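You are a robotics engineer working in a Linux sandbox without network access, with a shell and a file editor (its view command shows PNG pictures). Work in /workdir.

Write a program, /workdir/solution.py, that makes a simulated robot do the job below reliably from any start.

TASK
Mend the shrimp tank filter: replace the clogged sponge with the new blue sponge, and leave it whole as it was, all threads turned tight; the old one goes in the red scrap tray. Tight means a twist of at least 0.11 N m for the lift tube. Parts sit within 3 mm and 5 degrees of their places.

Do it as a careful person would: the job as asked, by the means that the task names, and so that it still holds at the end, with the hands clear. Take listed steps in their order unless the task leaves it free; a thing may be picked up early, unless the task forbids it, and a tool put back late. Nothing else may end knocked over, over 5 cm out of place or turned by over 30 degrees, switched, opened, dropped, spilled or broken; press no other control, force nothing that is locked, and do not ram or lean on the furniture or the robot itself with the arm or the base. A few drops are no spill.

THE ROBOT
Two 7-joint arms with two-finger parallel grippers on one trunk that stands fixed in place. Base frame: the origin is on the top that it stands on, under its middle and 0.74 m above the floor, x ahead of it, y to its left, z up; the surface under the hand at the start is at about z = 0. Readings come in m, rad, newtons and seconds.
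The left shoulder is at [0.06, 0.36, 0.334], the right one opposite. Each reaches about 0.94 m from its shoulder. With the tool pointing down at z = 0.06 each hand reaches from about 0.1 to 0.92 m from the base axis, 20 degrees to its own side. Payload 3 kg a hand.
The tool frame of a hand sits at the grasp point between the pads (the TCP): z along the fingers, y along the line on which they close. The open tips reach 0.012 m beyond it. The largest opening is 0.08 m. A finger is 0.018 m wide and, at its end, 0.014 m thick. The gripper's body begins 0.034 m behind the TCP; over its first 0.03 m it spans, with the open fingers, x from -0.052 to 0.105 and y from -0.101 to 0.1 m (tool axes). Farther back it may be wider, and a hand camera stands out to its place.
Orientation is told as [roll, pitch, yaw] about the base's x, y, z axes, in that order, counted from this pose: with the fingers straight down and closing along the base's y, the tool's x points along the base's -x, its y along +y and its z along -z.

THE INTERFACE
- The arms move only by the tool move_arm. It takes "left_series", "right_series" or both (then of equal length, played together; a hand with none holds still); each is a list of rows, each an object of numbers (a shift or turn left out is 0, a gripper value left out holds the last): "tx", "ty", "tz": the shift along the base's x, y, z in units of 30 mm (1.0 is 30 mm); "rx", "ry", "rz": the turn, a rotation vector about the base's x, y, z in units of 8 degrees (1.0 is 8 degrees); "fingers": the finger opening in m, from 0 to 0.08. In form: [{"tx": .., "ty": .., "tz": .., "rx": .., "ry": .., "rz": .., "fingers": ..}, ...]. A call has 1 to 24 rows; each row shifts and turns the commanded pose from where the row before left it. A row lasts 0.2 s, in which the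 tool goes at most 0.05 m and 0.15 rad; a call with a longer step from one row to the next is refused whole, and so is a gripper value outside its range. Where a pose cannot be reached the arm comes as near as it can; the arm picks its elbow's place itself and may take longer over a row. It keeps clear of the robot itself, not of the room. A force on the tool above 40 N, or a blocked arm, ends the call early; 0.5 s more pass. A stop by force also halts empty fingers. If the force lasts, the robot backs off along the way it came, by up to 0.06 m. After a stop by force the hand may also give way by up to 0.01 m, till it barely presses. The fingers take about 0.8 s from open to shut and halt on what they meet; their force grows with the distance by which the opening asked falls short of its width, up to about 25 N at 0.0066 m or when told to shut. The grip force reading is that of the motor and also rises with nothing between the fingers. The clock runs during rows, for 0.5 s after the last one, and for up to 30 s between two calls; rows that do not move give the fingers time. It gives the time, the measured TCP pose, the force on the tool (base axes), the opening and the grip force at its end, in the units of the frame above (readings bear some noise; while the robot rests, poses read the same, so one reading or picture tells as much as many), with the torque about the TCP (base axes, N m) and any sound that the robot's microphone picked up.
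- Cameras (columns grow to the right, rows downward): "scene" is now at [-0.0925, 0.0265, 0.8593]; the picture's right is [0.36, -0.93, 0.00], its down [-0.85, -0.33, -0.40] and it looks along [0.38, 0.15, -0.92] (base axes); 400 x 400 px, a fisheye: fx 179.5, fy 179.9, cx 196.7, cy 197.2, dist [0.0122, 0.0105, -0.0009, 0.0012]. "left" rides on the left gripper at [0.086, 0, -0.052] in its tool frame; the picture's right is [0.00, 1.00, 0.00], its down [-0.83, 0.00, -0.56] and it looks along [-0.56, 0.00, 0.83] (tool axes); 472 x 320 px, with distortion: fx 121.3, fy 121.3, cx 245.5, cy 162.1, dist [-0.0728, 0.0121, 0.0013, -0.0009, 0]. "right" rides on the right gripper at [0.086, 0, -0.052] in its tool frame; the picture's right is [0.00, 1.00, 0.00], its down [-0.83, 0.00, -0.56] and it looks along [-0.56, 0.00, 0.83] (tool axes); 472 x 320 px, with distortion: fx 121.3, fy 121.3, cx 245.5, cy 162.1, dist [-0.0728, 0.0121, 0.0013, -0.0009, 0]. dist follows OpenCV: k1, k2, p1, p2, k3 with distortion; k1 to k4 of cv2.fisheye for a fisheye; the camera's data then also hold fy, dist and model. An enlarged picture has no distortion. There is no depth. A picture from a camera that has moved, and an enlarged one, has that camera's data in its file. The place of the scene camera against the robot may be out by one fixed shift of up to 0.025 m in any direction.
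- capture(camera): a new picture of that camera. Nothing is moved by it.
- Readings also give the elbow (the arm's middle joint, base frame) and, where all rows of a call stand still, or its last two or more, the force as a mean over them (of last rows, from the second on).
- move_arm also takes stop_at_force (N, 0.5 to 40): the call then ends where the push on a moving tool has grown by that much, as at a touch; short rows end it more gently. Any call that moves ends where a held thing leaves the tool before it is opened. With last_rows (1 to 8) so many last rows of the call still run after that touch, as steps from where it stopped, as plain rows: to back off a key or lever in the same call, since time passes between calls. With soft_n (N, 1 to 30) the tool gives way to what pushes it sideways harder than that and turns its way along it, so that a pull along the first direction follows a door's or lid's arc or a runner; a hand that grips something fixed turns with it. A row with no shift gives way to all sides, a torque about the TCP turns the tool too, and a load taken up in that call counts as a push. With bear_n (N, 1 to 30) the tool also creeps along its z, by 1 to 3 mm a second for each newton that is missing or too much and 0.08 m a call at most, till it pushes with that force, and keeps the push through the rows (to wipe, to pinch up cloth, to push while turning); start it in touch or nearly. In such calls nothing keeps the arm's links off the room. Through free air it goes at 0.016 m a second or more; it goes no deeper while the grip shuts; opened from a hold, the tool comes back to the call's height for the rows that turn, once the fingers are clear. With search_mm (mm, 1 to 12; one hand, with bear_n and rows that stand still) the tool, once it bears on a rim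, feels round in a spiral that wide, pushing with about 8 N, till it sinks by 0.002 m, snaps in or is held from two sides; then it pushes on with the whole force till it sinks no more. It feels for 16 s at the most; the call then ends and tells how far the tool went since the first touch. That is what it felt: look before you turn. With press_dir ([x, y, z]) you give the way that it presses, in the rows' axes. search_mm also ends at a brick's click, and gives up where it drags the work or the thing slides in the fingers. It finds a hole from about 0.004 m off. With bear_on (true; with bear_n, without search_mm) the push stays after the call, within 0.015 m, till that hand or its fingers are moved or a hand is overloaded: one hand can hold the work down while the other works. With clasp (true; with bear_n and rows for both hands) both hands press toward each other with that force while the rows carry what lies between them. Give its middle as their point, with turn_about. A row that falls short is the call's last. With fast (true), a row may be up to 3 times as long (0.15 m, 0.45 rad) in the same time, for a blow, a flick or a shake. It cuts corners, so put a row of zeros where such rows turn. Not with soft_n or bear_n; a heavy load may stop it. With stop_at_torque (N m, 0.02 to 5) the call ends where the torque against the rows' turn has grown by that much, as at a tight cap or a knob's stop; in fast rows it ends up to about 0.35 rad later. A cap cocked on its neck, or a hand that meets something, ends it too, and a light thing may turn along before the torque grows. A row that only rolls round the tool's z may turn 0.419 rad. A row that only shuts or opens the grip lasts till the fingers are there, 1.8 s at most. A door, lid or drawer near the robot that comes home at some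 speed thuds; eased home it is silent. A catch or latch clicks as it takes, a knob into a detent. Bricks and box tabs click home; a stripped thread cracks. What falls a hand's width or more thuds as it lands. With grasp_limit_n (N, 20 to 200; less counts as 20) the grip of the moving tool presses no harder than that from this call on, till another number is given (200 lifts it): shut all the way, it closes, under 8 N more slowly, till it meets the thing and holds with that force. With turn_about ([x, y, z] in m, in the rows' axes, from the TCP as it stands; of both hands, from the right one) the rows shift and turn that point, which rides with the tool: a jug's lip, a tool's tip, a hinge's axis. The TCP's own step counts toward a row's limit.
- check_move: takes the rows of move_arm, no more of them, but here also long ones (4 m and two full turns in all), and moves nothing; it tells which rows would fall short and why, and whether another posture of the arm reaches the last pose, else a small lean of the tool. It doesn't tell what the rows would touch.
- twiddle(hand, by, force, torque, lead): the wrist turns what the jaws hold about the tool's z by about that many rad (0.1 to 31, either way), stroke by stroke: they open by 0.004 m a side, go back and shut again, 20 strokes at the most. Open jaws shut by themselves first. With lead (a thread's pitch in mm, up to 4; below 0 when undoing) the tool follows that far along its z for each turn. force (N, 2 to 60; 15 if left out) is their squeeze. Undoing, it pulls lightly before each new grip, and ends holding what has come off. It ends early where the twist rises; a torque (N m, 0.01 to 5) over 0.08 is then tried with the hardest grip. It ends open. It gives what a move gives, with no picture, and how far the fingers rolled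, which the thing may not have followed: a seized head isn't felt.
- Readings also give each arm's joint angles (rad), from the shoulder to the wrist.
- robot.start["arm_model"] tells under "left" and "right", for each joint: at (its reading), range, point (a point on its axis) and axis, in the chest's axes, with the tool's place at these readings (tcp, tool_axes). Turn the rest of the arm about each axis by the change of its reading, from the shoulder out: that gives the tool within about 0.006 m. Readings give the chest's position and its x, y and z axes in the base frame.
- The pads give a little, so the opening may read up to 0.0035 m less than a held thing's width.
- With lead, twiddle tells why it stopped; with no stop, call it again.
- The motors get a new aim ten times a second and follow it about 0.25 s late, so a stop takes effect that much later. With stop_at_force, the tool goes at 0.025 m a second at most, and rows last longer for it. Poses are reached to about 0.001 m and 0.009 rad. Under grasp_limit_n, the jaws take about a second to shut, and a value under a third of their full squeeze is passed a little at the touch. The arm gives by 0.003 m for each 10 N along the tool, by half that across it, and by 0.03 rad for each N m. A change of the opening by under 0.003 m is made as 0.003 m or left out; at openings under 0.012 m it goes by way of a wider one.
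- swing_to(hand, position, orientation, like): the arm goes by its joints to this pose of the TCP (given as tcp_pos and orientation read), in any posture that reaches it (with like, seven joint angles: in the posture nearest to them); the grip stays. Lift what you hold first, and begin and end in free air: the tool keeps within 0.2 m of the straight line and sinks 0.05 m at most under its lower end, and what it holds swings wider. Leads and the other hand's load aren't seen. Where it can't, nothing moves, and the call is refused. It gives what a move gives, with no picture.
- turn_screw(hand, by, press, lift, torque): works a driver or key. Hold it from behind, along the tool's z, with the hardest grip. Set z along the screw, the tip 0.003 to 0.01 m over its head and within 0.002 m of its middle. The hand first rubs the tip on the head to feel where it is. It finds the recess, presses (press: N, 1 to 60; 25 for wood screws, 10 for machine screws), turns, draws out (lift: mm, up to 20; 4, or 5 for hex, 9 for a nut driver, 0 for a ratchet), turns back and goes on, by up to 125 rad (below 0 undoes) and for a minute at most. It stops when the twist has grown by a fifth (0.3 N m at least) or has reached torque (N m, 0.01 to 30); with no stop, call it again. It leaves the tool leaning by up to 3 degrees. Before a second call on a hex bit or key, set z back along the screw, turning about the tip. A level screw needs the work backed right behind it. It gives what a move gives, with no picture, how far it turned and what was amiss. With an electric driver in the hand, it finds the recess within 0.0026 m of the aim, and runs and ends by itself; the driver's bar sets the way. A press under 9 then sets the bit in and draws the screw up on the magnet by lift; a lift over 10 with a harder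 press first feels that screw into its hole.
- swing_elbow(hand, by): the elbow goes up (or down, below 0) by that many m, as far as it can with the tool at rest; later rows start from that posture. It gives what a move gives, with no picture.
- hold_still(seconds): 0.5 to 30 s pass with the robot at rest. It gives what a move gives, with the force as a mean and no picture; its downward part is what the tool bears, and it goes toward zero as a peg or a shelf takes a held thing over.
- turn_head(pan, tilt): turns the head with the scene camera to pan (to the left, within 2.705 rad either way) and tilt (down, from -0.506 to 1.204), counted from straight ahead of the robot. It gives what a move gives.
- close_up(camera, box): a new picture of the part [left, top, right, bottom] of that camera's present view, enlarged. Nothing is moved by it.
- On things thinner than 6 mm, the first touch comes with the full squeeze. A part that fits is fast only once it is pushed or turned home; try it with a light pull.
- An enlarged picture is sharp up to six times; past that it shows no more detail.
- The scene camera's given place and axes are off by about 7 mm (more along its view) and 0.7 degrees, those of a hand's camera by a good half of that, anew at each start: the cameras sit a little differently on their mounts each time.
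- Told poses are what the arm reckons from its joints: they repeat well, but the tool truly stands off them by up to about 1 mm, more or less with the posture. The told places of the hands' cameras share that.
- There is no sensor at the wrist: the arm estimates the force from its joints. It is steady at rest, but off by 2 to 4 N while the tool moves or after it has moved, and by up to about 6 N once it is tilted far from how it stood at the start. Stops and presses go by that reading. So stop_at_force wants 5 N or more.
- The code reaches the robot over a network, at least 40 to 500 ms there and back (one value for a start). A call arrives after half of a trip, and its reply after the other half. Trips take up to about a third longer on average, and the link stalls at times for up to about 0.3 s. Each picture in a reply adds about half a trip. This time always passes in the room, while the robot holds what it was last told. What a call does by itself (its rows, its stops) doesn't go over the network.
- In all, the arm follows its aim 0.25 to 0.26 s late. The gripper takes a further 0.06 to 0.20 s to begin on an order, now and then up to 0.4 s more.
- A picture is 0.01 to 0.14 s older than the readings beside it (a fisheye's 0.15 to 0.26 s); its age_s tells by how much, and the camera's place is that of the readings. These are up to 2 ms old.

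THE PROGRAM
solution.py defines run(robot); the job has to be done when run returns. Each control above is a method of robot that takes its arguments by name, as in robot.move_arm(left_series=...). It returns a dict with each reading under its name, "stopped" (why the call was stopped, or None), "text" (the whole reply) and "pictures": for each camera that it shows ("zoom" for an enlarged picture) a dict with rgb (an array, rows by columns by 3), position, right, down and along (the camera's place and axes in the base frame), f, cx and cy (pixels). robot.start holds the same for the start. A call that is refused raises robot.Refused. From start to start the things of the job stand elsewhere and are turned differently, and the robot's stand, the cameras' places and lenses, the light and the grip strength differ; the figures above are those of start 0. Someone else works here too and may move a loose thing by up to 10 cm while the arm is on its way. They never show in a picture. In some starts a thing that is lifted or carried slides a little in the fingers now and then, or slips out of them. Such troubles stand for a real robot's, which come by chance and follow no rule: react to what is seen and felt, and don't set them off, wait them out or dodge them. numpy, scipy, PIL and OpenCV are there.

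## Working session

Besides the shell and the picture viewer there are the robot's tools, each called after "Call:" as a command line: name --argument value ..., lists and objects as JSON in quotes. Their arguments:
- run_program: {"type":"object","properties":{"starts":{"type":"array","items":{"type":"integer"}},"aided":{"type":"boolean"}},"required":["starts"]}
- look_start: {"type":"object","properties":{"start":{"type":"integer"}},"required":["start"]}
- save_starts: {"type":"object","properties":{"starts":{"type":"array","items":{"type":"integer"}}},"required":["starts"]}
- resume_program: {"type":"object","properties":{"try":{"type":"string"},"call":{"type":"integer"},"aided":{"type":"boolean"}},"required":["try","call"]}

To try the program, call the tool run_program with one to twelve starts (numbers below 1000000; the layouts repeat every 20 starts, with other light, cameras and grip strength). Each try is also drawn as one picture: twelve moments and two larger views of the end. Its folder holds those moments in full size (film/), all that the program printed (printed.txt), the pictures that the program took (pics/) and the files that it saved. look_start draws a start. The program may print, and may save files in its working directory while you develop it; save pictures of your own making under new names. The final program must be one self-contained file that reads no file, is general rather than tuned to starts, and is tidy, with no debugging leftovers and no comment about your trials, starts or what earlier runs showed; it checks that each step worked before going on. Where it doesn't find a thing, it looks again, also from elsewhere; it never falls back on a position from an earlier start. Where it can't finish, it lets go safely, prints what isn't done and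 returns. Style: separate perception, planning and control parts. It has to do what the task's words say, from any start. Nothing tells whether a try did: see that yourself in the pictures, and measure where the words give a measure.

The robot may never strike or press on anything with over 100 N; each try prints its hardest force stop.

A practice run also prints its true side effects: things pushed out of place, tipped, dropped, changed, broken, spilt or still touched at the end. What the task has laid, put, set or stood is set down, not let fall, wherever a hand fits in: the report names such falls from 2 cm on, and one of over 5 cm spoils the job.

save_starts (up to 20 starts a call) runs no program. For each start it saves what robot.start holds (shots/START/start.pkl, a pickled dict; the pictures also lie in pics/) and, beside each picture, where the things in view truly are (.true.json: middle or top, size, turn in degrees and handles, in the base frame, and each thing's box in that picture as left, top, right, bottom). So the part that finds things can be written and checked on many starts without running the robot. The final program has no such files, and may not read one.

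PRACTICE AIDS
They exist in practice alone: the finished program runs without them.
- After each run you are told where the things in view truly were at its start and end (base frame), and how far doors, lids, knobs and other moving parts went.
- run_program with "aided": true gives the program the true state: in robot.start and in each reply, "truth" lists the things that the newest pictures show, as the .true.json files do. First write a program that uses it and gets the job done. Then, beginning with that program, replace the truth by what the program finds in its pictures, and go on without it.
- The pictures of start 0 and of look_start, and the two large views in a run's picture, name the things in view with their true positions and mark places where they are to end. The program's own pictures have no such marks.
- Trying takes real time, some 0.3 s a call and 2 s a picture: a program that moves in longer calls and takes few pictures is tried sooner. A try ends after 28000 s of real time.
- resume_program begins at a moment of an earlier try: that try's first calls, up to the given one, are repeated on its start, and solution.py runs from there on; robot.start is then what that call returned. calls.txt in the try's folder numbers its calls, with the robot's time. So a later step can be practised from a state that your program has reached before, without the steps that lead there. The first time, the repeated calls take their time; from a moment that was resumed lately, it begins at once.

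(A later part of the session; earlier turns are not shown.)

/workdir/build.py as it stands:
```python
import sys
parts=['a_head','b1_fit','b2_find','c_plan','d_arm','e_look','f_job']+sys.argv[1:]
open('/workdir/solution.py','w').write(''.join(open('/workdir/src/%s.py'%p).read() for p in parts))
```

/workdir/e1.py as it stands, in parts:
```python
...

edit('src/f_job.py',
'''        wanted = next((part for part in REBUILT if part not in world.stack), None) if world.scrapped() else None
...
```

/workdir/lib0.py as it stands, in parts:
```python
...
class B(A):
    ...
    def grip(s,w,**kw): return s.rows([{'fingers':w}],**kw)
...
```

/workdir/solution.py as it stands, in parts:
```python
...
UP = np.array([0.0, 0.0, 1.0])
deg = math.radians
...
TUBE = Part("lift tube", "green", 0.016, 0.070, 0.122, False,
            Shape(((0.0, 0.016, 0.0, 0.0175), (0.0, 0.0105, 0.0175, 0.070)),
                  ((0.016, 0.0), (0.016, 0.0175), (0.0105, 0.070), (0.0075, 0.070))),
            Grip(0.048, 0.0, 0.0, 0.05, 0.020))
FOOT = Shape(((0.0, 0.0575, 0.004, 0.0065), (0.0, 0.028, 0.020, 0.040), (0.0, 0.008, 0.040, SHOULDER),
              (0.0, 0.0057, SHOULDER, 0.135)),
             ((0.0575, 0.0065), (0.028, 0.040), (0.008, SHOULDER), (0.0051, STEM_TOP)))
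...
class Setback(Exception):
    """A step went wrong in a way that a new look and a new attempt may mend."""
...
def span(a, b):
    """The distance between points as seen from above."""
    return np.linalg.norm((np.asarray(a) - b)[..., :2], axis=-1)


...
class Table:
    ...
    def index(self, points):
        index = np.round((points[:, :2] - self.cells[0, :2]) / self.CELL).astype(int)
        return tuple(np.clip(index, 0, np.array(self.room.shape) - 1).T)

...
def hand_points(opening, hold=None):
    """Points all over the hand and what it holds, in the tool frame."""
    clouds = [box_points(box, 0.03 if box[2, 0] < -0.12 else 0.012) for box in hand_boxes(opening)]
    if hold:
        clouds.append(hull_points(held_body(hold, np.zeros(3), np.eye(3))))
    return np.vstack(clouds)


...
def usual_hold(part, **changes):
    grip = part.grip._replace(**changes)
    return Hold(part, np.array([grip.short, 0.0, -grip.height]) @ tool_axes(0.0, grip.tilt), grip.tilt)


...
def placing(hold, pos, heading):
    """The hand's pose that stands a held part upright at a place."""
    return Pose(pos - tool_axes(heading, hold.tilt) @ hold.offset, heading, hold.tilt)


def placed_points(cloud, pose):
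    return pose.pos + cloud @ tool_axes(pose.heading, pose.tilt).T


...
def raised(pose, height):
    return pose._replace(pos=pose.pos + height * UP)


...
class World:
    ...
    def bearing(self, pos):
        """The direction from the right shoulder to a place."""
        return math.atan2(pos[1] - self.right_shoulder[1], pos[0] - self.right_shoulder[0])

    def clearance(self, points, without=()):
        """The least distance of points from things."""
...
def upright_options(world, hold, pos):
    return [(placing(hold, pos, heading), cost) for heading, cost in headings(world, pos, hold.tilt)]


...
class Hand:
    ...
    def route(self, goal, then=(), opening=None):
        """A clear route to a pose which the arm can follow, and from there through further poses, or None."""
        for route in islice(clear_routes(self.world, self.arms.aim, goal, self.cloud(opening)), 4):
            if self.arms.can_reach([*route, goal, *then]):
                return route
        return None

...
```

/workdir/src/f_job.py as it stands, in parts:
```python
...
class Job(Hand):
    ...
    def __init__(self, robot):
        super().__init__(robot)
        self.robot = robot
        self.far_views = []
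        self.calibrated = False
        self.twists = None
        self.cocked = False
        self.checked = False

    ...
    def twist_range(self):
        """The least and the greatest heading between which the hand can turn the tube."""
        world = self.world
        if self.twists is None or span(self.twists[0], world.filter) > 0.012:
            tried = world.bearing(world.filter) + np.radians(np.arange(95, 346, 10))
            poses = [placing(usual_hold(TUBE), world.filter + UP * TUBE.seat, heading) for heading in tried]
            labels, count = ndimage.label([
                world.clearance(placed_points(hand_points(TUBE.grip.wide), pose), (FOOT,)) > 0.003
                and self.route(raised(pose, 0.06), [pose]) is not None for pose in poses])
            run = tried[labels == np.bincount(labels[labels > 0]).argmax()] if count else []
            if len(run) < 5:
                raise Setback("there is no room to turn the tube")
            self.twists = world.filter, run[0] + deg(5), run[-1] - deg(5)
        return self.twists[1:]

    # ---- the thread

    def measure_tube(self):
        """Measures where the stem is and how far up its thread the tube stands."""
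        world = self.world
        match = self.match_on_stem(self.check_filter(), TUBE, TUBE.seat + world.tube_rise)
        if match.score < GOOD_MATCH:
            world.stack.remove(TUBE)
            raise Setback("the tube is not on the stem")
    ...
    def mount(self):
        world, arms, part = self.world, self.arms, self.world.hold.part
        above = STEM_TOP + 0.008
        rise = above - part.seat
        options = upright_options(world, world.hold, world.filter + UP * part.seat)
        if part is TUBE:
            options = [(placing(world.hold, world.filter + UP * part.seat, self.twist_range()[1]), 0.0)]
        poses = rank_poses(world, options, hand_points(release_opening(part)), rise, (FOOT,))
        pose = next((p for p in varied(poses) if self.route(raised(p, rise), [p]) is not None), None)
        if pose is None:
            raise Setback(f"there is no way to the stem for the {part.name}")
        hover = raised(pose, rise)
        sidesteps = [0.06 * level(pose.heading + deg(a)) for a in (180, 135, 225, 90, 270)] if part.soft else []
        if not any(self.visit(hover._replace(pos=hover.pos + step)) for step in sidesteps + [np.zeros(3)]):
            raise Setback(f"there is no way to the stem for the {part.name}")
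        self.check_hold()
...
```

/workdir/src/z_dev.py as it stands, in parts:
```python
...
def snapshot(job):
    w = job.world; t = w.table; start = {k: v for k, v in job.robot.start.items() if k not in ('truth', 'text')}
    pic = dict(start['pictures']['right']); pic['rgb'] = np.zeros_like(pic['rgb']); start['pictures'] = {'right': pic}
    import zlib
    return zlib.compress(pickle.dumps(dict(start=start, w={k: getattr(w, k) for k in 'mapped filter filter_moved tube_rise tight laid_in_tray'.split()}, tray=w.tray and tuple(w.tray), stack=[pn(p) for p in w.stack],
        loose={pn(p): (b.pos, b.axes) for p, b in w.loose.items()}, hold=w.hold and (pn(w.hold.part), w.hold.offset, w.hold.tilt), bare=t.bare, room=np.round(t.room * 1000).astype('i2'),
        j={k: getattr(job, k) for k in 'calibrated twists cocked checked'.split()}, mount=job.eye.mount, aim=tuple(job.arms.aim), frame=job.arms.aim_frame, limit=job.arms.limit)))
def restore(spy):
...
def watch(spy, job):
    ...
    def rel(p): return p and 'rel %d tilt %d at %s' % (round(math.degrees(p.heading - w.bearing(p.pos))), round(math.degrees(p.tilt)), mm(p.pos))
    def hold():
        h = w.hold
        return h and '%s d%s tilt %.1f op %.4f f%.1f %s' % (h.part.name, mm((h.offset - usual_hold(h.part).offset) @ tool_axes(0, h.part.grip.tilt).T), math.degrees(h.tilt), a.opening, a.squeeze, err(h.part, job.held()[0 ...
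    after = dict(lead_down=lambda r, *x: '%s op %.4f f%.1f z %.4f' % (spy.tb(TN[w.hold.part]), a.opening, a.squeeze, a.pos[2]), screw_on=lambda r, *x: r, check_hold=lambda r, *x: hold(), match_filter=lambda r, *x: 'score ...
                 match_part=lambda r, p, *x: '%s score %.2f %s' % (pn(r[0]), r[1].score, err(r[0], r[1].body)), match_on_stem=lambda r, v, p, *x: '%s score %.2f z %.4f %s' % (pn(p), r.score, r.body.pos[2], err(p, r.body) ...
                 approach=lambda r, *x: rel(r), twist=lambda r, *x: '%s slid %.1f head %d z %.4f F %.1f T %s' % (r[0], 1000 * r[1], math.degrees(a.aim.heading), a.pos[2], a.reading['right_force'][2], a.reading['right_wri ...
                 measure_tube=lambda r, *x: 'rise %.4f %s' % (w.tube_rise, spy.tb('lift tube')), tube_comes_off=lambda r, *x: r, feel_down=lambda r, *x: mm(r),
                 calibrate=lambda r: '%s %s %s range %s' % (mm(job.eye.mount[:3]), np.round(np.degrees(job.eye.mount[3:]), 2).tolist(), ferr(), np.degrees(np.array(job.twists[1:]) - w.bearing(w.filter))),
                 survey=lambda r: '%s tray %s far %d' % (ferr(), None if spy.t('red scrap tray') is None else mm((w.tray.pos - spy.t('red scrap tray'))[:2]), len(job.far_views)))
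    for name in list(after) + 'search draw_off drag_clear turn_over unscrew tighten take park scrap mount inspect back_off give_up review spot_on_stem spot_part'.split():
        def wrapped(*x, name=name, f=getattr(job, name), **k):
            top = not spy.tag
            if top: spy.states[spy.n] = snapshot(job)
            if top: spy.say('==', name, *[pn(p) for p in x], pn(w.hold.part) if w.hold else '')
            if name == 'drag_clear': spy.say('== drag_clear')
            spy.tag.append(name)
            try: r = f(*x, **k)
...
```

```bash
cd /workdir && cp -r src src_bak_ctx11 && python3 - <<'EOF'
p='src/f_job.py'; s=open(p).read()
old=s[s.index('        if self.twists is None or span'):s.index('    # ---- the thread')]
new='''        tried = world.bearing(world.filter) + np.radians(np.arange(95, 346, 10))
        poses = [placing(usual_hold(TUBE), world.filter + UP * TUBE.seat, heading) for heading in tried]
        if self.reachable is None or span(self.reachable[0], world.filter) > 0.012:
            self.reachable = world.filter, [self.route(raised(pose, 0.06), [pose]) is not None for pose in poses]
        clear = [world.clearance(placed_points(hand_points(TUBE.grip.wide), pose), (FOOT,)) > 0.003 for pose in poses]
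        labels, count = ndimage.label(np.logical_and(clear, self.reachable[1]))
        run = tried[labels == np.bincount(labels[labels > 0]).argmax()] if count else []
        if len(run) < 5:
            self.reachable = None
            raise Setback("there is no room to turn the tube")
        return run[0] + deg(5), run[-1] - deg(5)

'''
s=s.replace(old,new).replace('self.twists = None','self.reachable = None')
old='''        options = upright_options(world, world.hold, world.filter + UP * part.seat)
        if part is TUBE:
            options = [(placing(world.hold, world.filter + UP * part.seat, self.twist_range()[1]), 0.0)]
'''
new='''        seat = world.filter + UP * part.seat
        options = upright_options(world, world.hold, seat)
        if part is TUBE:
            low, high = self.twist_range()
            options = [(placing(world.hold, seat, h), 0.1 * (high - h)) for h in np.linspace(high, (low + high) / 2, 6)]
'''
assert old in s
s=s.replace(old,new)
open(p,'w').write(s)
p='src/z_dev.py'; s=open(p).read()
s=s.replace("'calibrated twists cocked checked'","'calibrated reachable cocked checked'").replace("np.array(job.twists[1:])","np.array(job.twist_range())")
s=s.replace("survey=lambda r:","twist_range=lambda r: np.degrees(np.array(r) - w.bearing(w.filter)), survey=lambda r:")
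open(p,'w').write(s)
EOF
grep -n "twists" src/*.py; awk 'length>120' src/f_job.py; python3 build.py z_dev x_rig x_test x_after && python3 -c "import solution"
```

```text
(no output)
```

Call:
run_program --starts '[156,116,136,155]' --aided true

```text
start 156: the program ran to its end; ended at 790 s after 766 calls; force stops 0; side effects: filter tube is still touched; picture: runs/090_start156/film.png
truly, at the start (base frame, m): sponge filter foot middle [0.196, 0.266, 0.068], turned -75.0 degrees; filter stone basket middle [0.196, 0.266, 0.032], turned -75.0 degrees; blue sponge middle [0.258, 0.12, 0.018], turned 140.0 degrees; white sponge middle [0.196, 0.266, 0.093], turned -75.0 degrees; filter top plate middle [0.196, 0.266, 0.114], turned -75.0 degrees; lift tube middle [0.196, 0.266, 0.157], turned -75.0 degrees; clogged sponge middle [0.196, 0.266, 0.062], turned -75.0 degrees; filter scrap top [0.435, 0.015, 0.004], turned -28.0 degrees; sponge filter leaflet middle [0.371, 0.442, 0.133], turned -50.0 degrees; red scrap tray middle [0.435, 0.015, 0.015], turned -28.0 degrees
truly, at the end (base frame, m): sponge filter foot middle [0.207, 0.26, 0.068], turned -86.0 degrees; filter stone basket middle [0.206, 0.259, 0.032], turned -87.0 degrees; blue sponge middle [0.206, 0.26, 0.062], turned 117.0 degrees; white sponge middle [0.207, 0.26, 0.093], turned 52.0 degrees; filter top plate middle [0.207, 0.259, 0.113], turned 69.0 degrees; lift tube middle [0.207, 0.26, 0.156], turned 45.0 degrees; clogged sponge middle [0.451, 0.005, 0.022], turned -83.0 degrees; filter scrap top [0.435, 0.015, 0.004], turned -28.0 degrees; sponge filter leaflet middle [0.371, 0.442, 0.133], turned -50.0 degrees; red scrap tray middle [0.435, 0.015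, 0.015], turned -28.0 degrees
undone [] | take@316:the white sponge has slipped from th | take@349:the white sponge has slipped from th
TEST grip 21 phase 133 | free -10: foot -9 thread -1 | pressed -20: foot +0 thread -1 | pressed -20: foot +0 thread +0

start 116: the program ran to its end; ended at 796 s after 802 calls; force stops 0; side effects: filter tube is still touched; picture: runs/090_start116/film.png
truly, at the start (base frame, m): sponge filter foot middle [0.196, 0.266, 0.068], turned -75.0 degrees; filter stone basket middle [0.196, 0.266, 0.032], turned -75.0 degrees; blue sponge middle [0.258, 0.12, 0.018], turned 140.0 degrees; white sponge middle [0.196, 0.266, 0.093], turned -75.0 degrees; filter top plate middle [0.196, 0.266, 0.114], turned -75.0 degrees; lift tube middle [0.196, 0.266, 0.157], turned -75.0 degrees; clogged sponge middle [0.196, 0.266, 0.062], turned -75.0 degrees; filter scrap top [0.435, 0.015, 0.004], turned -28.0 degrees; sponge filter leaflet middle [0.371, 0.442, 0.133], turned -50.0 degrees; red scrap tray middle [0.435, 0.015, 0.015], turned -28.0 degrees
truly, at the end (base frame, m): sponge filter foot middle [0.196, 0.261, 0.068], turned -87.0 degrees; filter stone basket middle [0.196, 0.26, 0.032], turned -87.0 degrees; blue sponge middle [0.196, 0.262, 0.062], turned 112.0 degrees; white sponge middle [0.196, 0.262, 0.092], turned -78.0 degrees; filter top plate middle [0.196, 0.262, 0.113], turned -76.0 degrees; lift tube middle [0.196, 0.261, 0.156], turned -30.0 degrees; clogged sponge middle [0.451, 0.007, 0.022], turned -61.0 degrees; filter scrap top [0.435, 0.015, 0.004], turned -28.0 degrees; sponge filter leaflet middle [0.371, 0.442, 0.133], turned -50.0 degrees; red scrap tray middle [0.435,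 0.015, 0.015], turned -28.0 degrees
undone [] | mount@584:the lift tube has slipped from the 
TEST grip 35 phase 59 | free -10: foot -10 thread +0 | pressed -20: foot -1 thread -2 | pressed -20: foot -4 thread +0

start 136: the program ran to its end; ended at 777 s after 734 calls; force stops 0; side effects: filter tube is still touched; picture: runs/090_start136/film.png
truly, at the start (base frame, m): sponge filter foot middle [0.196, 0.266, 0.068], turned -75.0 degrees; filter stone basket middle [0.196, 0.266, 0.032], turned -75.0 degrees; blue sponge middle [0.258, 0.12, 0.018], turned 140.0 degrees; white sponge middle [0.196, 0.266, 0.093], turned -75.0 degrees; filter top plate middle [0.196, 0.266, 0.114], turned -75.0 degrees; lift tube middle [0.196, 0.266, 0.157], turned -75.0 degrees; clogged sponge middle [0.196, 0.266, 0.062], turned -75.0 degrees; filter scrap top [0.435, 0.015, 0.004], turned -28.0 degrees; sponge filter leaflet middle [0.371, 0.442, 0.133], turned -50.0 degrees; red scrap tray middle [0.435, 0.015, 0.015], turned -28.0 degrees
truly, at the end (base frame, m): sponge filter foot middle [0.193, 0.262, 0.068], turned -79.0 degrees; filter stone basket middle [0.193, 0.262, 0.032], turned -79.0 degrees; blue sponge middle [0.193, 0.262, 0.062], turned 130.0 degrees; white sponge middle [0.193, 0.263, 0.092], turned -71.0 degrees; filter top plate middle [0.193, 0.263, 0.113], turned -62.0 degrees; lift tube middle [0.193, 0.262, 0.156], turned -35.0 degrees; clogged sponge middle [0.449, 0.006, 0.022], turned -67.0 degrees; filter scrap top [0.435, 0.015, 0.004], turned -28.0 degrees; sponge filter leaflet middle [0.371, 0.442, 0.133], turned -50.0 degrees; red scrap tray middle [0.435, 0.015, 0.015], turned -28.0 degrees
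undone [] | mount@494:the lift tube has slipped from the 
TEST grip 40 phase 47 | free -10: foot -8 thread -2 | pressed -20: foot +0 thread -1 | pressed -20: foot +0 thread +0

start 155: the program ran to its end; ended at 578 s after 524 calls; force stops 0; side effects: filter tube is still touched; picture: runs/090_start155/film.png
truly, at the start (base frame, m): sponge filter foot middle [0.371, 0.3, 0.068], turned -90.0 degrees; filter stone basket middle [0.371, 0.3, 0.032], turned -90.0 degrees; blue sponge middle [0.233, 0.159, 0.018], turned 28.0 degrees; white sponge middle [0.371, 0.3, 0.093], turned -90.0 degrees; filter top plate middle [0.371, 0.3, 0.114], turned -90.0 degrees; lift tube middle [0.371, 0.3, 0.157], turned -90.0 degrees; clogged sponge middle [0.371, 0.3, 0.062], turned -90.0 degrees; filter scrap top [0.516, 0.166, 0.004], turned -26.0 degrees; sponge filter leaflet middle [0.475, 0.505, 0.133], turned -46.0 degrees; red scrap tray middle [0.516, 0.166, 0.015], turned -26.0 degrees
truly, at the end (base frame, m): sponge filter foot middle [0.369, 0.298, 0.068], turned -104.0 degrees; filter stone basket middle [0.368, 0.298, 0.032], turned -104.0 degrees; blue sponge middle [0.368, 0.298, 0.062], turned -100.0 degrees; white sponge middle [0.369, 0.298, 0.093], turned -88.0 degrees; filter top plate middle [0.368, 0.298, 0.113], turned -102.0 degrees; lift tube middle [0.369, 0.298, 0.156], turned -47.0 degrees; clogged sponge middle [0.496, 0.175, 0.022], turned -104.0 degrees; filter scrap top [0.516, 0.166, 0.004], turned -26.0 degrees; sponge filter leaflet middle [0.475, 0.505, 0.133], turned -46.0 degrees; red scrap tray middle [0.516, 0.166, 0.015], turned -26.0 degrees
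undone [] | 
TEST grip 35 phase 58 | free -10: foot -9 thread -1 | pressed -20: foot +0 thread +0 | pressed -20: foot +0 thread +0
```

```bash
cd /workdir; for s in 116 136; do echo "#### $s"; grep -n "twist_range" runs/090_start$s/trace.txt | cut -c1-80; n=$(grep -n "lift tube has slipped" runs/090_start$s/trace.txt | head -n1 | cut -d: -f1); sed -n "$((n-16)),$((n+26))p" runs/090_start$s/trace.txt | cut -c1-210; done
```

```text
#### 116
9:  85   18.7  twist_range [210. 280.]
10:  97   41.0 == twist_range 
11:  97   41.0 twist_range [210. 280.]
14:  97   41.0  twist_range [210. 280.]
250: 580  525.1  twist_range [200. 300.]
268: 604  551.9  twist_range [200. 300.]
277: 621  574.6   twist_range [200. 300.]
 525  510.0   match_on_stem top plate score 0.74 z 0.1058 err [ 0.2  0.8 -0.2] tilt 0/0
 525  510.0   match_on_stem top plate score 0.24 z 0.1157 err [ 2.7 -1.6  9.7] tilt 0/0
 525  510.0   match_on_stem top plate score -0.01 z 0.1308 err [-0.4  0.9 24.8] tilt 0/0
 525  510.0 == take lift tube 
 527  515.6  approach rel 90 tilt 0 at [230.7 -30.9  48. ]
 530  516.6  match_part lift tube score 0.89 err [-0.1  0.1 -0. ] tilt 0/0
 535  522.3  match_part lift tube score 0.85 err [ 0.1 -0.4  0. ] tilt 0/0
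 539  525.1   fit_held 0.86 lean 0.3 
 539  525.1  check_hold lift tube d[0.4 0.  1.4] tilt 0.3 op 0.0208 f34.8 err [-0.3  0.8  0.9] tilt 0/0
 540  525.1   fit_held 0.85 lean 0.3 
 540  525.1  check_hold lift tube d[0.5 0.  1.4] tilt 0.3 op 0.0208 f34.8 err [-0.4  0.9  0.9] tilt 0/0
 540  525.1 == mount lift tube
 580  525.1  twist_range [200. 300.]
 583  534.8  STOP move_arm {} stopped in row 2 (right hand): the held thing left the tool; the comma [0.2306, -0.0309, 0.0974] [1.9, -0.2, 0.1]
 584  534.8   fit_held -0.05 lean 0.9 
 584  534.8   fit_held 0.61 lean 32.0 {'wide': True}
 584  534.8  !! Setback('the lift tube has slipped from the hand')
 584  534.8 PRINT Setback: the lift tube has slipped from the hand.
 584  534.8 == back_off 
 586  537.5 == search 
 591  539.9   match_part lift tube score 0.90 err [-0.5  0.5 -0. ] tilt 0/0
 591  539.9 == take lift tube 
 593  543.2  approach rel 90 tilt 0 at [230.5 -32.5  48. ]
 596  544.1  match_part lift tube score 0.89 err [-0.4  0.1  0. ] tilt 0/0
 600  549.1  match_part lift tube score 0.83 err [-0.3 -0.2  0. ] tilt 0/0
 603  551.9   fit_held 0.85 lean 0.4 
 603  551.9  check_hold lift tube d[1.2 0.  1.5] tilt -0.1 op 0.0206 f34.7 err [-0.1  0.9  0.4] tilt 0/0
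 604  551.9   fit_held 0.85 lean 0.3 
 604  551.9  check_hold lift tube d[1.2 0.  1.6] tilt -0.1 op 0.0206 f34.7 err [-0.1  0.9  0.5] tilt 0/0
 604  551.9 == mount lift tube
 604  551.9  twist_range [200. 300.]
 611  565.8   fit_held 0.88 lean 0.3 
 611  565.8  check_hold lift tube d[0.5 0.  0.6] tilt -0.1 op 0.0206 f35.3 err [-0.9  0.2  0.7] tilt 0/0
 613  565.8   match_filter score 0.75
 613  565.8  check_filter ferr [-0.5  1.2] y-74
 616  567.6   fit_held 0.88 lean 0.3 
 616  567.6  check_hold lift tube d[0.7 0.  0.6] tilt -0.1 op 0.0206 f34.6 err [-1.2  1.   0.6] tilt 0/0
 619  571.9  feel_down [0. 0. 0.]
 621  574.6  STOP move_arm {'stop_at_force': 6} stopped in row 6 (right hand): the force on the tool changed by as muc [0.197, 0.2627, 0.1791] [0.1, -1.2, 0.6]
 621  574.6   twist_range [200. 300.]
 624  579.8    twist False slid 0.2 head 277 z 0.1781 F 1.4 T -0.05
 624  579.8   screw_on False
 626  580.9     match_filter score 0.83
#### 136
9:  70   18.1  twist_range [210. 290.]
10:  82   37.9 == twist_range 
11:  82   37.9 twist_range [210. 290.]
14:  82   37.9  twist_range [210. 290.]
238: 490  500.2  twist_range [200. 290.]
256: 515  520.0  twist_range [200. 290.]
265: 532  542.4   twist_range [210. 290.]
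 476  485.6   match_on_stem top plate score 0.83 z 0.1063 err [-0.4  0.9  0.3] tilt 0/0
 476  485.6   match_on_stem top plate score 0.41 z 0.1141 err [ 2.7 -2.3  8.1] tilt 0/0
 476  485.6   match_on_stem top plate score 0.04 z 0.1297 err [-0.  -1.2 23.7] tilt 0/0
 476  485.6 == take lift tube 
 478  491.5  approach rel 90 tilt 0 at [229.9 -30.4  48. ]
 481  492.5  match_part lift tube score 0.91 err [-0.   0.4 -0. ] tilt 0/0
 485  497.3  match_part lift tube score 0.90 err [0.7 0.  0. ] tilt 0/0
 489  500.2   fit_held 0.90 lean 0.5 
 489  500.2  check_hold lift tube d[-0.7  0.   0.3] tilt 0.0 op 0.0205 f40.0 err [-0.3  0.5  0.3] tilt 0/0
 490  500.2   fit_held 0.90 lean 0.4 
 490  500.2  check_hold lift tube d[-0.7  0.   0.2] tilt 0.0 op 0.0205 f40.0 err [-0.3  0.5  0.2] tilt 0/0
 490  500.2 == mount lift tube
 490  500.2  twist_range [200. 290.]
 493  503.6  STOP move_arm {} stopped in row 5 (right hand): the held thing left the tool; the comma [0.2288, -0.0305, 0.1374] [-0.6, 0.0, -0.8]
 494  503.6   fit_held 0.04 lean 0.5 
 494  503.6   fit_held 0.24 lean 34.7 {'wide': True}
 494  503.6  !! Setback('the lift tube has slipped from the hand')
 494  503.6 PRINT Setback: the lift tube has slipped from the hand.
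 494  503.6 == back_off 
 496  506.0 == search 
 501  508.2   match_part lift tube score 0.91 err [-0.3  0.8 -0. ] tilt 0/0
 501  508.2 == take lift tube 
 503  511.5  approach rel 90 tilt 0 at [230.7 -30.2  48. ]
 506  512.4  match_part lift tube score 0.91 err [-0.   0.3 -0. ] tilt 0/0
 510  517.2  match_part lift tube score 0.90 err [ 0.8 -0.3  0. ] tilt 0/0
 514  520.0   fit_held 0.91 lean 0.1 
 514  520.0  check_hold lift tube d[-0.2  0.   0.7] tilt 0.1 op 0.0205 f40.2 err [-0.4  0.7  0.6] tilt 0/0
 515  520.0   fit_held 0.90 lean 0.2 
 515  520.0  check_hold lift tube d[-0.3  0.   0.7] tilt 0.1 op 0.0205 f40.2 err [-0.3  0.6  0.6] tilt 0/0
 515  520.0 == mount lift tube
 515  520.0  twist_range [200. 290.]
 522  533.1   fit_held 0.93 lean 0.2 
 522  533.1  check_hold lift tube d[-1.2  0.   0.5] tilt 0.1 op 0.0205 f39.8 err [-0.3 -0.   0.4] tilt 0/0
 524  533.1   match_filter score 0.81
 524  533.1  check_filter ferr [-2.   0.5] y-74
 527  534.8   fit_held 0.93 lean 0.2 
 527  534.8  check_hold lift tube d[-1.3  0.   0.5] tilt 0.1 op 0.0205 f40.2 err [-0.4 -0.1  0.6] tilt 0/0
 530  539.0  feel_down [0. 0. 0.]
 532  542.4  STOP move_arm {'stop_at_force': 6} stopped in row 9 (right hand): the force on the tool changed by as muc [0.1946, 0.2655, 0.1788] [0.1, 1.1, -0.6]
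 532  542.4   twist_range [210. 290.]
 535  547.2    twist False slid -0.6 head 287 z 0.1787 F 0.9 T 0.0
 535  547.2   screw_on False
 537  548.5     match_filter score 0.87
```

```bash
cd /workdir && python3 build.py && cp solution.py solution_091.py && python3 -c "import solution" && grep -nE "open\(|pickle|truth|imwrite" solution.py
```

```text
(no output)
```

Call:
run_program --starts '[176,140,141,143,145,146,148,150,153,154,157,175]'

```text
start 176: the program ran to its end; ended at 681 s after 693 calls; force stops 0; side effects: none; picture: runs/091_start176/film.png
truly, at the start (base frame, m): sponge filter foot middle [0.196, 0.266, 0.068], turned -75.0 degrees; filter stone basket middle [0.196, 0.266, 0.032], turned -75.0 degrees; blue sponge middle [0.258, 0.12, 0.018], turned 140.0 degrees; white sponge middle [0.196, 0.266, 0.093], turned -75.0 degrees; filter top plate middle [0.196, 0.266, 0.114], turned -75.0 degrees; lift tube middle [0.196, 0.266, 0.157], turned -75.0 degrees; clogged sponge middle [0.196, 0.266, 0.062], turned -75.0 degrees; filter scrap top [0.435, 0.015, 0.004], turned -28.0 degrees; sponge filter leaflet middle [0.371, 0.442, 0.133], turned -50.0 degrees; red scrap tray middle [0.435, 0.015, 0.015], turned -28.0 degrees
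truly, at the end (base frame, m): sponge filter foot middle [0.193, 0.257, 0.068], turned -71.0 degrees; filter stone basket middle [0.193, 0.257, 0.032], turned -71.0 degrees; blue sponge middle [0.193, 0.257, 0.062], turned 142.0 degrees; white sponge middle [0.193, 0.257, 0.093], turned -62.0 degrees; filter top plate middle [0.193, 0.256, 0.114], turned -150.0 degrees; lift tube middle [0.193, 0.257, 0.157], turned 40.0 degrees; clogged sponge middle [0.451, 0.006, 0.022], turned -80.0 degrees; filter scrap top [0.435, 0.015, 0.004], turned -28.0 degrees; red scrap tray middle [0.435, 0.015, 0.015], turned -28.0 degrees; sponge filter leaflet middle [0.371, 0.442, 0.133], turned -50.0 degrees
The filter is mended and the clogged sponge is in the scrap tray.

start 140: the program ran to its end; ended at 631 s after 468 calls; force stops 0; side effects: none; picture: runs/091_start140/film.png
truly, at the start (base frame, m): sponge filter foot middle [0.201, 0.237, 0.068], turned 25.0 degrees; filter stone basket middle [0.201, 0.237, 0.032], turned 25.0 degrees; blue sponge middle [0.133, 0.1, 0.018], turned 23.0 degrees; white sponge middle [0.201, 0.237, 0.093], turned 25.0 degrees; filter top plate middle [0.201, 0.237, 0.114], turned 25.0 degrees; lift tube middle [0.201, 0.237, 0.157], turned 25.0 degrees; clogged sponge middle [0.201, 0.237, 0.062], turned 25.0 degrees; filter scrap top [0.315, 0.014, 0.004], turned -9.0 degrees; sponge filter leaflet middle [0.329, 0.453, 0.133], turned -43.0 degrees; red scrap tray middle [0.315, 0.014, 0.015], turned -9.0 degrees
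truly, at the end (base frame, m): sponge filter foot middle [0.198, 0.23, 0.068], turned 25.0 degrees; filter stone basket middle [0.198, 0.229, 0.032], turned 25.0 degrees; blue sponge middle [0.198, 0.23, 0.062], turned 23.0 degrees; white sponge middle [0.199, 0.23, 0.093], turned 26.0 degrees; filter top plate middle [0.199, 0.23, 0.114], turned 25.0 degrees; lift tube middle [0.198, 0.23, 0.157], turned 78.0 degrees; clogged sponge middle [0.315, 0.014, 0.022], turned 42.0 degrees; filter scrap top [0.315, 0.014, 0.004], turned -9.0 degrees; red scrap tray middle [0.315, 0.014, 0.015], turned -9.0 degrees; sponge filter leaflet middle [0.329, 0.453, 0.133], turned -43.0 degrees
The filter is mended and the clogged sponge is in the scrap tray.

start 141: the program ran to its end; ended at 578 s after 465 calls; force stops 0; side effects: none; picture: runs/091_start141/film.png
truly, at the start (base frame, m): sponge filter foot middle [0.251, 0.137, 0.068], turned -27.0 degrees; filter stone basket middle [0.251, 0.137, 0.032], turned -27.0 degrees; blue sponge middle [0.431, 0.164, 0.018], turned 122.0 degrees; white sponge middle [0.251, 0.137, 0.093], turned -27.0 degrees; filter top plate middle [0.251, 0.137, 0.114], turned -27.0 degrees; lift tube middle [0.251, 0.137, 0.157], turned -27.0 degrees; clogged sponge middle [0.251, 0.137, 0.062], turned -27.0 degrees; filter scrap top [0.411, -0.089, 0.004], turned -163.0 degrees; sponge filter leaflet middle [0.489, 0.331, 0.133], turned -47.0 degrees; red scrap tray middle [0.411, -0.089, 0.015], turned -163.0 degrees
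truly, at the end (base frame, m): sponge filter foot middle [0.249, 0.137, 0.068], turned -23.0 degrees; filter stone basket middle [0.249, 0.137, 0.032], turned -23.0 degrees; blue sponge middle [0.249, 0.137, 0.062], turned 176.0 degrees; white sponge middle [0.249, 0.137, 0.093], turned -26.0 degrees; filter top plate middle [0.249, 0.137, 0.114], turned -102.0 degrees; lift tube middle [0.249, 0.137, 0.157], turned 29.0 degrees; clogged sponge middle [0.409, -0.088, 0.022], turned -61.0 degrees; filter scrap top [0.41, -0.088, 0.004], turned -163.0 degrees; sponge filter leaflet middle [0.489, 0.331, 0.133], turned -47.0 degrees; red scrap tray middle [0.41, -0.088, 0.015], turned -163.0 degrees
The filter is mended and the clogged sponge is in the scrap tray.

start 143: the program ran to its end; ended at 524 s after 459 calls; force stops 0; side effects: none; picture: runs/091_start143/film.png
truly, at the start (base frame, m): sponge filter foot middle [0.347, 0.3, 0.068], turned -76.0 degrees; filter stone basket middle [0.347, 0.3, 0.032], turned -76.0 degrees; blue sponge middle [0.194, 0.241, 0.018], turned -136.0 degrees; white sponge middle [0.347, 0.3, 0.093], turned -76.0 degrees; filter top plate middle [0.347, 0.3, 0.114], turned -76.0 degrees; lift tube middle [0.347, 0.3, 0.157], turned -76.0 degrees; clogged sponge middle [0.347, 0.3, 0.062], turned -76.0 degrees; filter scrap top [0.364, 0.056, 0.004], turned 11.0 degrees; sponge filter leaflet middle [0.441, 0.497, 0.133], turned -45.0 degrees; red scrap tray middle [0.364, 0.056, 0.015], turned 11.0 degrees
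truly, at the end (base frame, m): sponge filter foot middle [0.343, 0.294, 0.068], turned -75.0 degrees; filter stone basket middle [0.343, 0.294, 0.032], turned -75.0 degrees; blue sponge middle [0.344, 0.294, 0.062], turned -121.0 degrees; white sponge middle [0.344, 0.294, 0.093], turned -76.0 degrees; filter top plate middle [0.344, 0.294, 0.114], turned -75.0 degrees; lift tube middle [0.343, 0.294, 0.157], turned -25.0 degrees; clogged sponge middle [0.363, 0.057, 0.022], turned -109.0 degrees; filter scrap top [0.364, 0.056, 0.004], turned 11.0 degrees; red scrap tray middle [0.364, 0.056, 0.015], turned 11.0 degrees
The filter is mended and the clogged sponge is in the scrap tray.

start 145: the program ran to its end; ended at 514 s after 469 calls; force stops 0; side effects: none; picture: runs/091_start145/film.png
truly, at the start (base frame, m): sponge filter foot middle [0.2, 0.238, 0.068], turned -34.0 degrees; filter stone basket middle [0.2, 0.238, 0.032], turned -34.0 degrees; blue sponge middle [0.178, 0.043, 0.018], turned -34.0 degrees; white sponge middle [0.2, 0.238, 0.093], turned -34.0 degrees; filter top plate middle [0.2, 0.238, 0.114], turned -34.0 degrees; lift tube middle [0.2, 0.238, 0.157], turned -34.0 degrees; clogged sponge middle [0.2, 0.238, 0.062], turned -34.0 degrees; filter scrap top [0.44, -0.03, 0.004], turned -46.0 degrees; sponge filter leaflet middle [0.34, 0.402, 0.133], turned -36.0 degrees; red scrap tray middle [0.44, -0.03, 0.015], turned -46.0 degrees
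truly, at the end (base frame, m): sponge filter foot middle [0.199, 0.236, 0.068], turned -31.0 degrees; filter stone basket middle [0.2, 0.236, 0.032], turned -31.0 degrees; blue sponge middle [0.199, 0.236, 0.062], turned -20.0 degrees; white sponge middle [0.2, 0.236, 0.093], turned -43.0 degrees; filter top plate middle [0.198, 0.236, 0.114], turned -31.0 degrees; lift tube middle [0.199, 0.236, 0.157], turned 22.0 degrees; clogged sponge middle [0.424, -0.015, 0.022], turned -47.0 degrees; filter scrap top [0.439, -0.029, 0.004], turned -46.0 degrees; red scrap tray middle [0.439, -0.029, 0.015], turned -46.0 degrees; sponge filter leaflet middle [0.34, 0.402, 0.133], turned -36.0 degrees
The filter is mended and the clogged sponge is in the scrap tray.

start 146: the program ran to its end; ended at 576 s after 523 calls; force stops 0; side effects: none; picture: runs/091_start146/film.png
truly, at the start (base frame, m): sponge filter foot middle [0.17, 0.21, 0.068], turned 22.0 degrees; filter stone basket middle [0.17, 0.21, 0.032], turned 22.0 degrees; blue sponge middle [0.266, 0.066, 0.018], turned 84.0 degrees; white sponge middle [0.17, 0.21, 0.093], turned 22.0 degrees; filter top plate middle [0.17, 0.21, 0.114], turned 22.0 degrees; lift tube middle [0.17, 0.21, 0.157], turned 22.0 degrees; clogged sponge middle [0.17, 0.21, 0.062], turned 22.0 degrees; filter scrap top [0.41, -0.043, 0.004], turned -46.0 degrees; sponge filter leaflet middle [0.262, 0.446, 0.133], turned -56.0 degrees; red scrap tray middle [0.41, -0.043, 0.015], turned -46.0 degrees
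truly, at the end (base frame, m): sponge filter foot middle [0.174, 0.206, 0.068], turned 27.0 degrees; filter stone basket middle [0.174, 0.205, 0.032], turned 27.0 degrees; blue sponge middle [0.175, 0.206, 0.062], turned 99.0 degrees; white sponge middle [0.175, 0.206, 0.093], turned 32.0 degrees; filter top plate middle [0.175, 0.207, 0.114], turned 82.0 degrees; lift tube middle [0.174, 0.206, 0.157], turned 67.0 degrees; clogged sponge middle [0.394, -0.028, 0.022], turned 13.0 degrees; filter scrap top [0.41, -0.043, 0.004], turned -46.0 degrees; red scrap tray middle [0.41, -0.043, 0.015], turned -46.0 degrees; sponge filter leaflet middle [0.262, 0.446, 0.133], turned -56.0 degrees
The filter is mended and the clogged sponge is in the scrap tray.

start 148: the program ran to its end; ended at 654 s after 481 calls; force stops 0; side effects: none; picture: runs/091_start148/film.png
truly, at the start (base frame, m): sponge filter foot middle [0.219, 0.206, 0.068], turned 11.0 degrees; filter stone basket middle [0.219, 0.206, 0.032], turned 11.0 degrees; blue sponge middle [0.467, 0.112, 0.018], turned -144.0 degrees; white sponge middle [0.219, 0.206, 0.093], turned 11.0 degrees; filter top plate middle [0.219, 0.206, 0.114], turned 11.0 degrees; lift tube middle [0.219, 0.206, 0.157], turned 11.0 degrees; clogged sponge middle [0.219, 0.206, 0.062], turned 11.0 degrees; filter scrap top [0.616, 0.135, 0.004], turned -40.0 degrees; sponge filter leaflet middle [0.405, 0.493, 0.133], turned -50.0 degrees; red scrap tray middle [0.616, 0.135, 0.015], turned -40.0 degrees
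truly, at the end (base frame, m): sponge filter foot middle [0.216, 0.204, 0.068], turned 3.0 degrees; filter stone basket middle [0.216, 0.204, 0.032], turned 4.0 degrees; blue sponge middle [0.216, 0.204, 0.062], turned 20.0 degrees; white sponge middle [0.216, 0.204, 0.093], turned 14.0 degrees; filter top plate middle [0.216, 0.205, 0.114], turned 5.0 degrees; lift tube middle [0.216, 0.204, 0.157], turned 55.0 degrees; clogged sponge middle [0.623, 0.146, 0.022], turned -39.0 degrees; filter scrap top [0.616, 0.135, 0.004], turned -40.0 degrees; red scrap tray middle [0.616, 0.135, 0.015], turned -40.0 degrees
The filter is mended and the clogged sponge is in the scrap tray.

start 150: the program ran to its end; ended at 576 s after 495 calls; force stops 0; side effects: none; picture: runs/091_start150/film.png
truly, at the start (base frame, m): sponge filter foot middle [0.291, 0.142, 0.068], turned -5.0 degrees; filter stone basket middle [0.291, 0.142, 0.032], turned -5.0 degrees; blue sponge middle [0.441, 0.052, 0.018], turned 44.0 degrees; white sponge middle [0.291, 0.142, 0.093], turned -5.0 degrees; filter top plate middle [0.291, 0.142, 0.114], turned -5.0 degrees; lift tube middle [0.291, 0.142, 0.157], turned -5.0 degrees; clogged sponge middle [0.291, 0.142, 0.062], turned -5.0 degrees; filter scrap top [0.422, -0.125, 0.004], turned -73.0 degrees; sponge filter leaflet middle [0.409, 0.404, 0.133], turned -55.0 degrees; red scrap tray middle [0.422, -0.125, 0.015], turned -73.0 degrees
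truly, at the end (base frame, m): sponge filter foot middle [0.289, 0.144, 0.068], turned -4.0 degrees; filter stone basket middle [0.289, 0.144, 0.032], turned -4.0 degrees; blue sponge middle [0.288, 0.144, 0.062], turned 58.0 degrees; white sponge middle [0.288, 0.144, 0.093], turned -7.0 degrees; filter top plate middle [0.288, 0.144, 0.114], turned -3.0 degrees; lift tube middle [0.289, 0.144, 0.157], turned 47.0 degrees; clogged sponge middle [0.413, -0.104, 0.022], turned -63.0 degrees; filter scrap top [0.422, -0.125, 0.004], turned -73.0 degrees; sponge filter leaflet middle [0.409, 0.404, 0.133], turned -55.0 degrees; red scrap tray middle [0.422, -0.125, 0.015], turned -73.0 degrees
Setback: the top plate has slipped from the hand.
Setback: the white sponge has slipped from the hand.
The filter is mended and the clogged sponge is in the scrap tray.

start 153: the program ran to its end; ended at 516 s after 457 calls; force stops 0; side effects: none; picture: runs/091_start153/film.png
truly, at the start (base frame, m): sponge filter foot middle [0.125, 0.144, 0.068], turned -25.0 degrees; filter stone basket middle [0.125, 0.144, 0.032], turned -25.0 degrees; blue sponge middle [0.179, -0.027, 0.018], turned -87.0 degrees; white sponge middle [0.125, 0.144, 0.093], turned -25.0 degrees; filter top plate middle [0.125, 0.144, 0.114], turned -25.0 degrees; lift tube middle [0.125, 0.144, 0.157], turned -25.0 degrees; clogged sponge middle [0.125, 0.144, 0.062], turned -25.0 degrees; filter scrap top [0.41, 0.026, 0.004], turned 141.0 degrees; sponge filter leaflet middle [0.404, 0.312, 0.133], turned -46.0 degrees; red scrap tray middle [0.41, 0.026, 0.015], turned 141.0 degrees
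truly, at the end (base frame, m): sponge filter foot middle [0.124, 0.137, 0.068], turned -18.0 degrees; filter stone basket middle [0.125, 0.137, 0.032], turned -18.0 degrees; blue sponge middle [0.124, 0.137, 0.062], turned -78.0 degrees; white sponge middle [0.125, 0.137, 0.093], turned -10.0 degrees; filter top plate middle [0.125, 0.137, 0.114], turned -28.0 degrees; lift tube middle [0.124, 0.137, 0.157], turned 29.0 degrees; clogged sponge middle [0.408, 0.028, 0.022], turned -51.0 degrees; filter scrap top [0.41, 0.026, 0.004], turned 141.0 degrees; sponge filter leaflet middle [0.404, 0.312, 0.133], turned -46.0 degrees; red scrap tray middle [0.41, 0.026, 0.015], turned 141.0 degrees
The filter is mended and the clogged sponge is in the scrap tray.

start 154: the program ran to its end; ended at 649 s after 541 calls; force stops 0; side effects: none; picture: runs/091_start154/film.png
truly, at the start (base frame, m): sponge filter foot middle [0.145, 0.167, 0.068], turned -63.0 degrees; filter stone basket middle [0.145, 0.167, 0.032], turned -63.0 degrees; blue sponge middle [0.398, 0.133, 0.018], turned -95.0 degrees; white sponge middle [0.145, 0.167, 0.093], turned -63.0 degrees; filter top plate middle [0.145, 0.167, 0.114], turned -63.0 degrees; lift tube middle [0.145, 0.167, 0.157], turned -63.0 degrees; clogged sponge middle [0.145, 0.167, 0.062], turned -63.0 degrees; filter scrap top [0.438, -0.059, 0.004], turned -48.0 degrees; sponge filter leaflet middle [0.434, 0.411, 0.133], turned -44.0 degrees; red scrap tray middle [0.438, -0.059, 0.015], turned -48.0 degrees
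truly, at the end (base frame, m): sponge filter foot middle [0.138, 0.162, 0.068], turned -63.0 degrees; filter stone basket middle [0.138, 0.162, 0.032], turned -63.0 degrees; blue sponge middle [0.138, 0.162, 0.062], turned 141.0 degrees; white sponge middle [0.138, 0.162, 0.093], turned -61.0 degrees; filter top plate middle [0.139, 0.162, 0.114], turned -61.0 degrees; lift tube middle [0.138, 0.162, 0.157], turned -13.0 degrees; clogged sponge middle [0.422, -0.043, 0.022], turned -82.0 degrees; filter scrap top [0.437, -0.06, 0.004], turned -48.0 degrees; red scrap tray middle [0.437, -0.06, 0.015], turned -48.0 degrees; sponge filter leaflet middle [0.434, 0.411, 0.133], turned -44.0 degrees
Setback: the white sponge has slipped from the hand.
The filter is mended and the clogged sponge is in the scrap tray.

start 157: the program ran to its end; ended at 585 s after 488 calls; force stops 0; side effects: none; picture: runs/091_start157/film.png
truly, at the start (base frame, m): sponge filter foot middle [0.272, 0.189, 0.068], turned 13.0 degrees; filter stone basket middle [0.272, 0.189, 0.032], turned 13.0 degrees; blue sponge middle [0.327, -0.006, 0.018], turned 128.0 degrees; white sponge middle [0.272, 0.189, 0.093], turned 13.0 degrees; filter top plate middle [0.272, 0.189, 0.114], turned 13.0 degrees; lift tube middle [0.272, 0.189, 0.157], turned 13.0 degrees; clogged sponge middle [0.272, 0.189, 0.062], turned 13.0 degrees; filter scrap top [0.541, 0.192, 0.004], turned 40.0 degrees; sponge filter leaflet middle [0.393, 0.463, 0.133], turned -44.0 degrees; red scrap tray middle [0.541, 0.192, 0.015], turned 40.0 degrees
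truly, at the end (base frame, m): sponge filter foot middle [0.269, 0.185, 0.068], turned 17.0 degrees; filter stone basket middle [0.27, 0.186, 0.032], turned 18.0 degrees; blue sponge middle [0.27, 0.186, 0.062], turned 177.0 degrees; white sponge middle [0.27, 0.185, 0.093], turned 20.0 degrees; filter top plate middle [0.27, 0.185, 0.114], turned -172.0 degrees; lift tube middle [0.269, 0.185, 0.157], turned 66.0 degrees; clogged sponge middle [0.539, 0.191, 0.022], turned -6.0 degrees; filter scrap top [0.541, 0.192, 0.004], turned 40.0 degrees; red scrap tray middle [0.541, 0.192, 0.015], turned 40.0 degrees; sponge filter leaflet middle [0.393, 0.463, 0.133], turned -44.0 degrees
Setback: something has been moved.
The filter is mended and the clogged sponge is in the scrap tray.

start 175: the program ran to its end; ended at 552 s after 501 calls; force stops 0; side effects: none; picture: runs/091_start175/film.png
truly, at the start (base frame, m): sponge filter foot middle [0.371, 0.301, 0.068], turned -90.0 degrees; filter stone basket middle [0.371, 0.301, 0.032], turned -90.0 degrees; blue sponge middle [0.233, 0.159, 0.018], turned 28.0 degrees; white sponge middle [0.371, 0.301, 0.093], turned -90.0 degrees; filter top plate middle [0.371, 0.301, 0.114], turned -90.0 degrees; lift tube middle [0.371, 0.301, 0.157], turned -90.0 degrees; clogged sponge middle [0.371, 0.301, 0.062], turned -90.0 degrees; filter scrap top [0.516, 0.166, 0.004], turned -26.0 degrees; sponge filter leaflet middle [0.474, 0.505, 0.133], turned -46.0 degrees; red scrap tray middle [0.516, 0.166, 0.015], turned -26.0 degrees
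truly, at the end (base frame, m): sponge filter foot middle [0.367, 0.295, 0.068], turned -88.0 degrees; filter stone basket middle [0.367, 0.295, 0.032], turned -88.0 degrees; blue sponge middle [0.367, 0.295, 0.062], turned -98.0 degrees; white sponge middle [0.367, 0.295, 0.093], turned -36.0 degrees; filter top plate middle [0.367, 0.294, 0.114], turned -88.0 degrees; lift tube middle [0.367, 0.295, 0.157], turned -32.0 degrees; clogged sponge middle [0.496, 0.175, 0.022], turned -103.0 degrees; filter scrap top [0.516, 0.165, 0.004], turned -27.0 degrees; red scrap tray middle [0.516, 0.165, 0.015], turned -27.0 degrees
Setback: something has been moved.
The filter is mended and the clogged sponge is in the scrap tray.
```

```bash
cd /workdir; ls runs/091_start150/film; for s in 176 140 141 143 145 146 148 150 153 154 157 175; do echo -n "$s: "; tail -n 4 runs/091_start$s/calls.txt | tr '\n' ';'; echo; done; cat t_wides.py; python3 - <<'EOF'
import glob, cv2, numpy as np
tiles=[]
for s in (176,140,141,143,145,146,148,150,153,154,157,175):
    f=sorted(glob.glob(f'/workdir/runs/091_start{s}/pics/*_zoom.png'))[-1]
    im=cv2.resize(cv2.imread(f),(354,240)); cv2.putText(im,str(s),(4,20),0,0.7,(0,0,255),2); tiles.append(im)
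cv2.imwrite('/workdir/ends_091.png',np.vstack([np.hstack(tiles[i:i+4]) for i in (0,4,8)]))
EOF
```

```text
00_0s.png
01_22s.png
02_53s.png
03_77s.png
04_106s.png
05_136s.png
06_182s.png
07_226s.png
08_282s.png
09_352s.png
10_462s.png
11_576s.png
176: 690 678.1 s move_arm;691 680.5 s move_arm;692 680.5 s capture;693 680.6 s close_up;
140: 465 629.1 s move_arm;466 630.1 s move_arm;467 630.4 s capture;468 630.8 s close_up;
141: 462 576.7 s move_arm;463 577.6 s move_arm;464 577.8 s capture;465 578.1 s close_up;
143: 456 522.8 s move_arm;457 523.6 s move_arm;458 523.7 s capture;459 523.9 s close_up;
145: 466 510.2 s move_arm;467 513.9 s move_arm;468 514.0 s capture;469 514.1 s close_up;
146: 520 571.9 s move_arm;521 575.7 s move_arm;522 575.8 s capture;523 575.9 s close_up;
148: 478 649.8 s move_arm;479 652.8 s move_arm;480 653.1 s capture;481 653.5 s close_up;
150: 492 572.0 s move_arm;493 575.2 s move_arm;494 575.4 s capture;495 575.6 s close_up;
153: 454 511.3 s move_arm;455 515.2 s move_arm;456 515.3 s capture;457 515.5 s close_up;
154: 538 645.0 s move_arm;539 648.4 s move_arm;540 648.6 s capture;541 648.8 s close_up;
157: 485 580.4 s move_arm;486 584.1 s move_arm;487 584.2 s capture;488 584.5 s close_up;
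175: 498 551.3 s move_arm;499 552.0 s move_arm;500 552.1 s capture;501 552.2 s close_up;
import glob,cv2,numpy as np,os,sys
run=sys.argv[1]; rows=[]
for s in sys.argv[2:]:
    f=[x for x in sorted(glob.glob(f'runs/{run}_start{s}/pics/*_right.png')) if int(os.path.basename(x)[:3])>100]
    ims=[]
    for x in f:
        t=cv2.resize(cv2.imread(x)[10:260,70:420],(210,150),interpolation=cv2.INTER_AREA); cv2.putText(t,s+':'+os.path.basename(x)[:3],(3,146),0,0.5,(0,255,255),1); ims.append(t)
    while len(ims)%7: ims.append(np.zeros_like(ims[0]))
    rows+=[np.hstack(ims[i:i+7]) for i in range(0,len(ims),7)]
cv2.imwrite('wides.png',np.vstack(rows))
```

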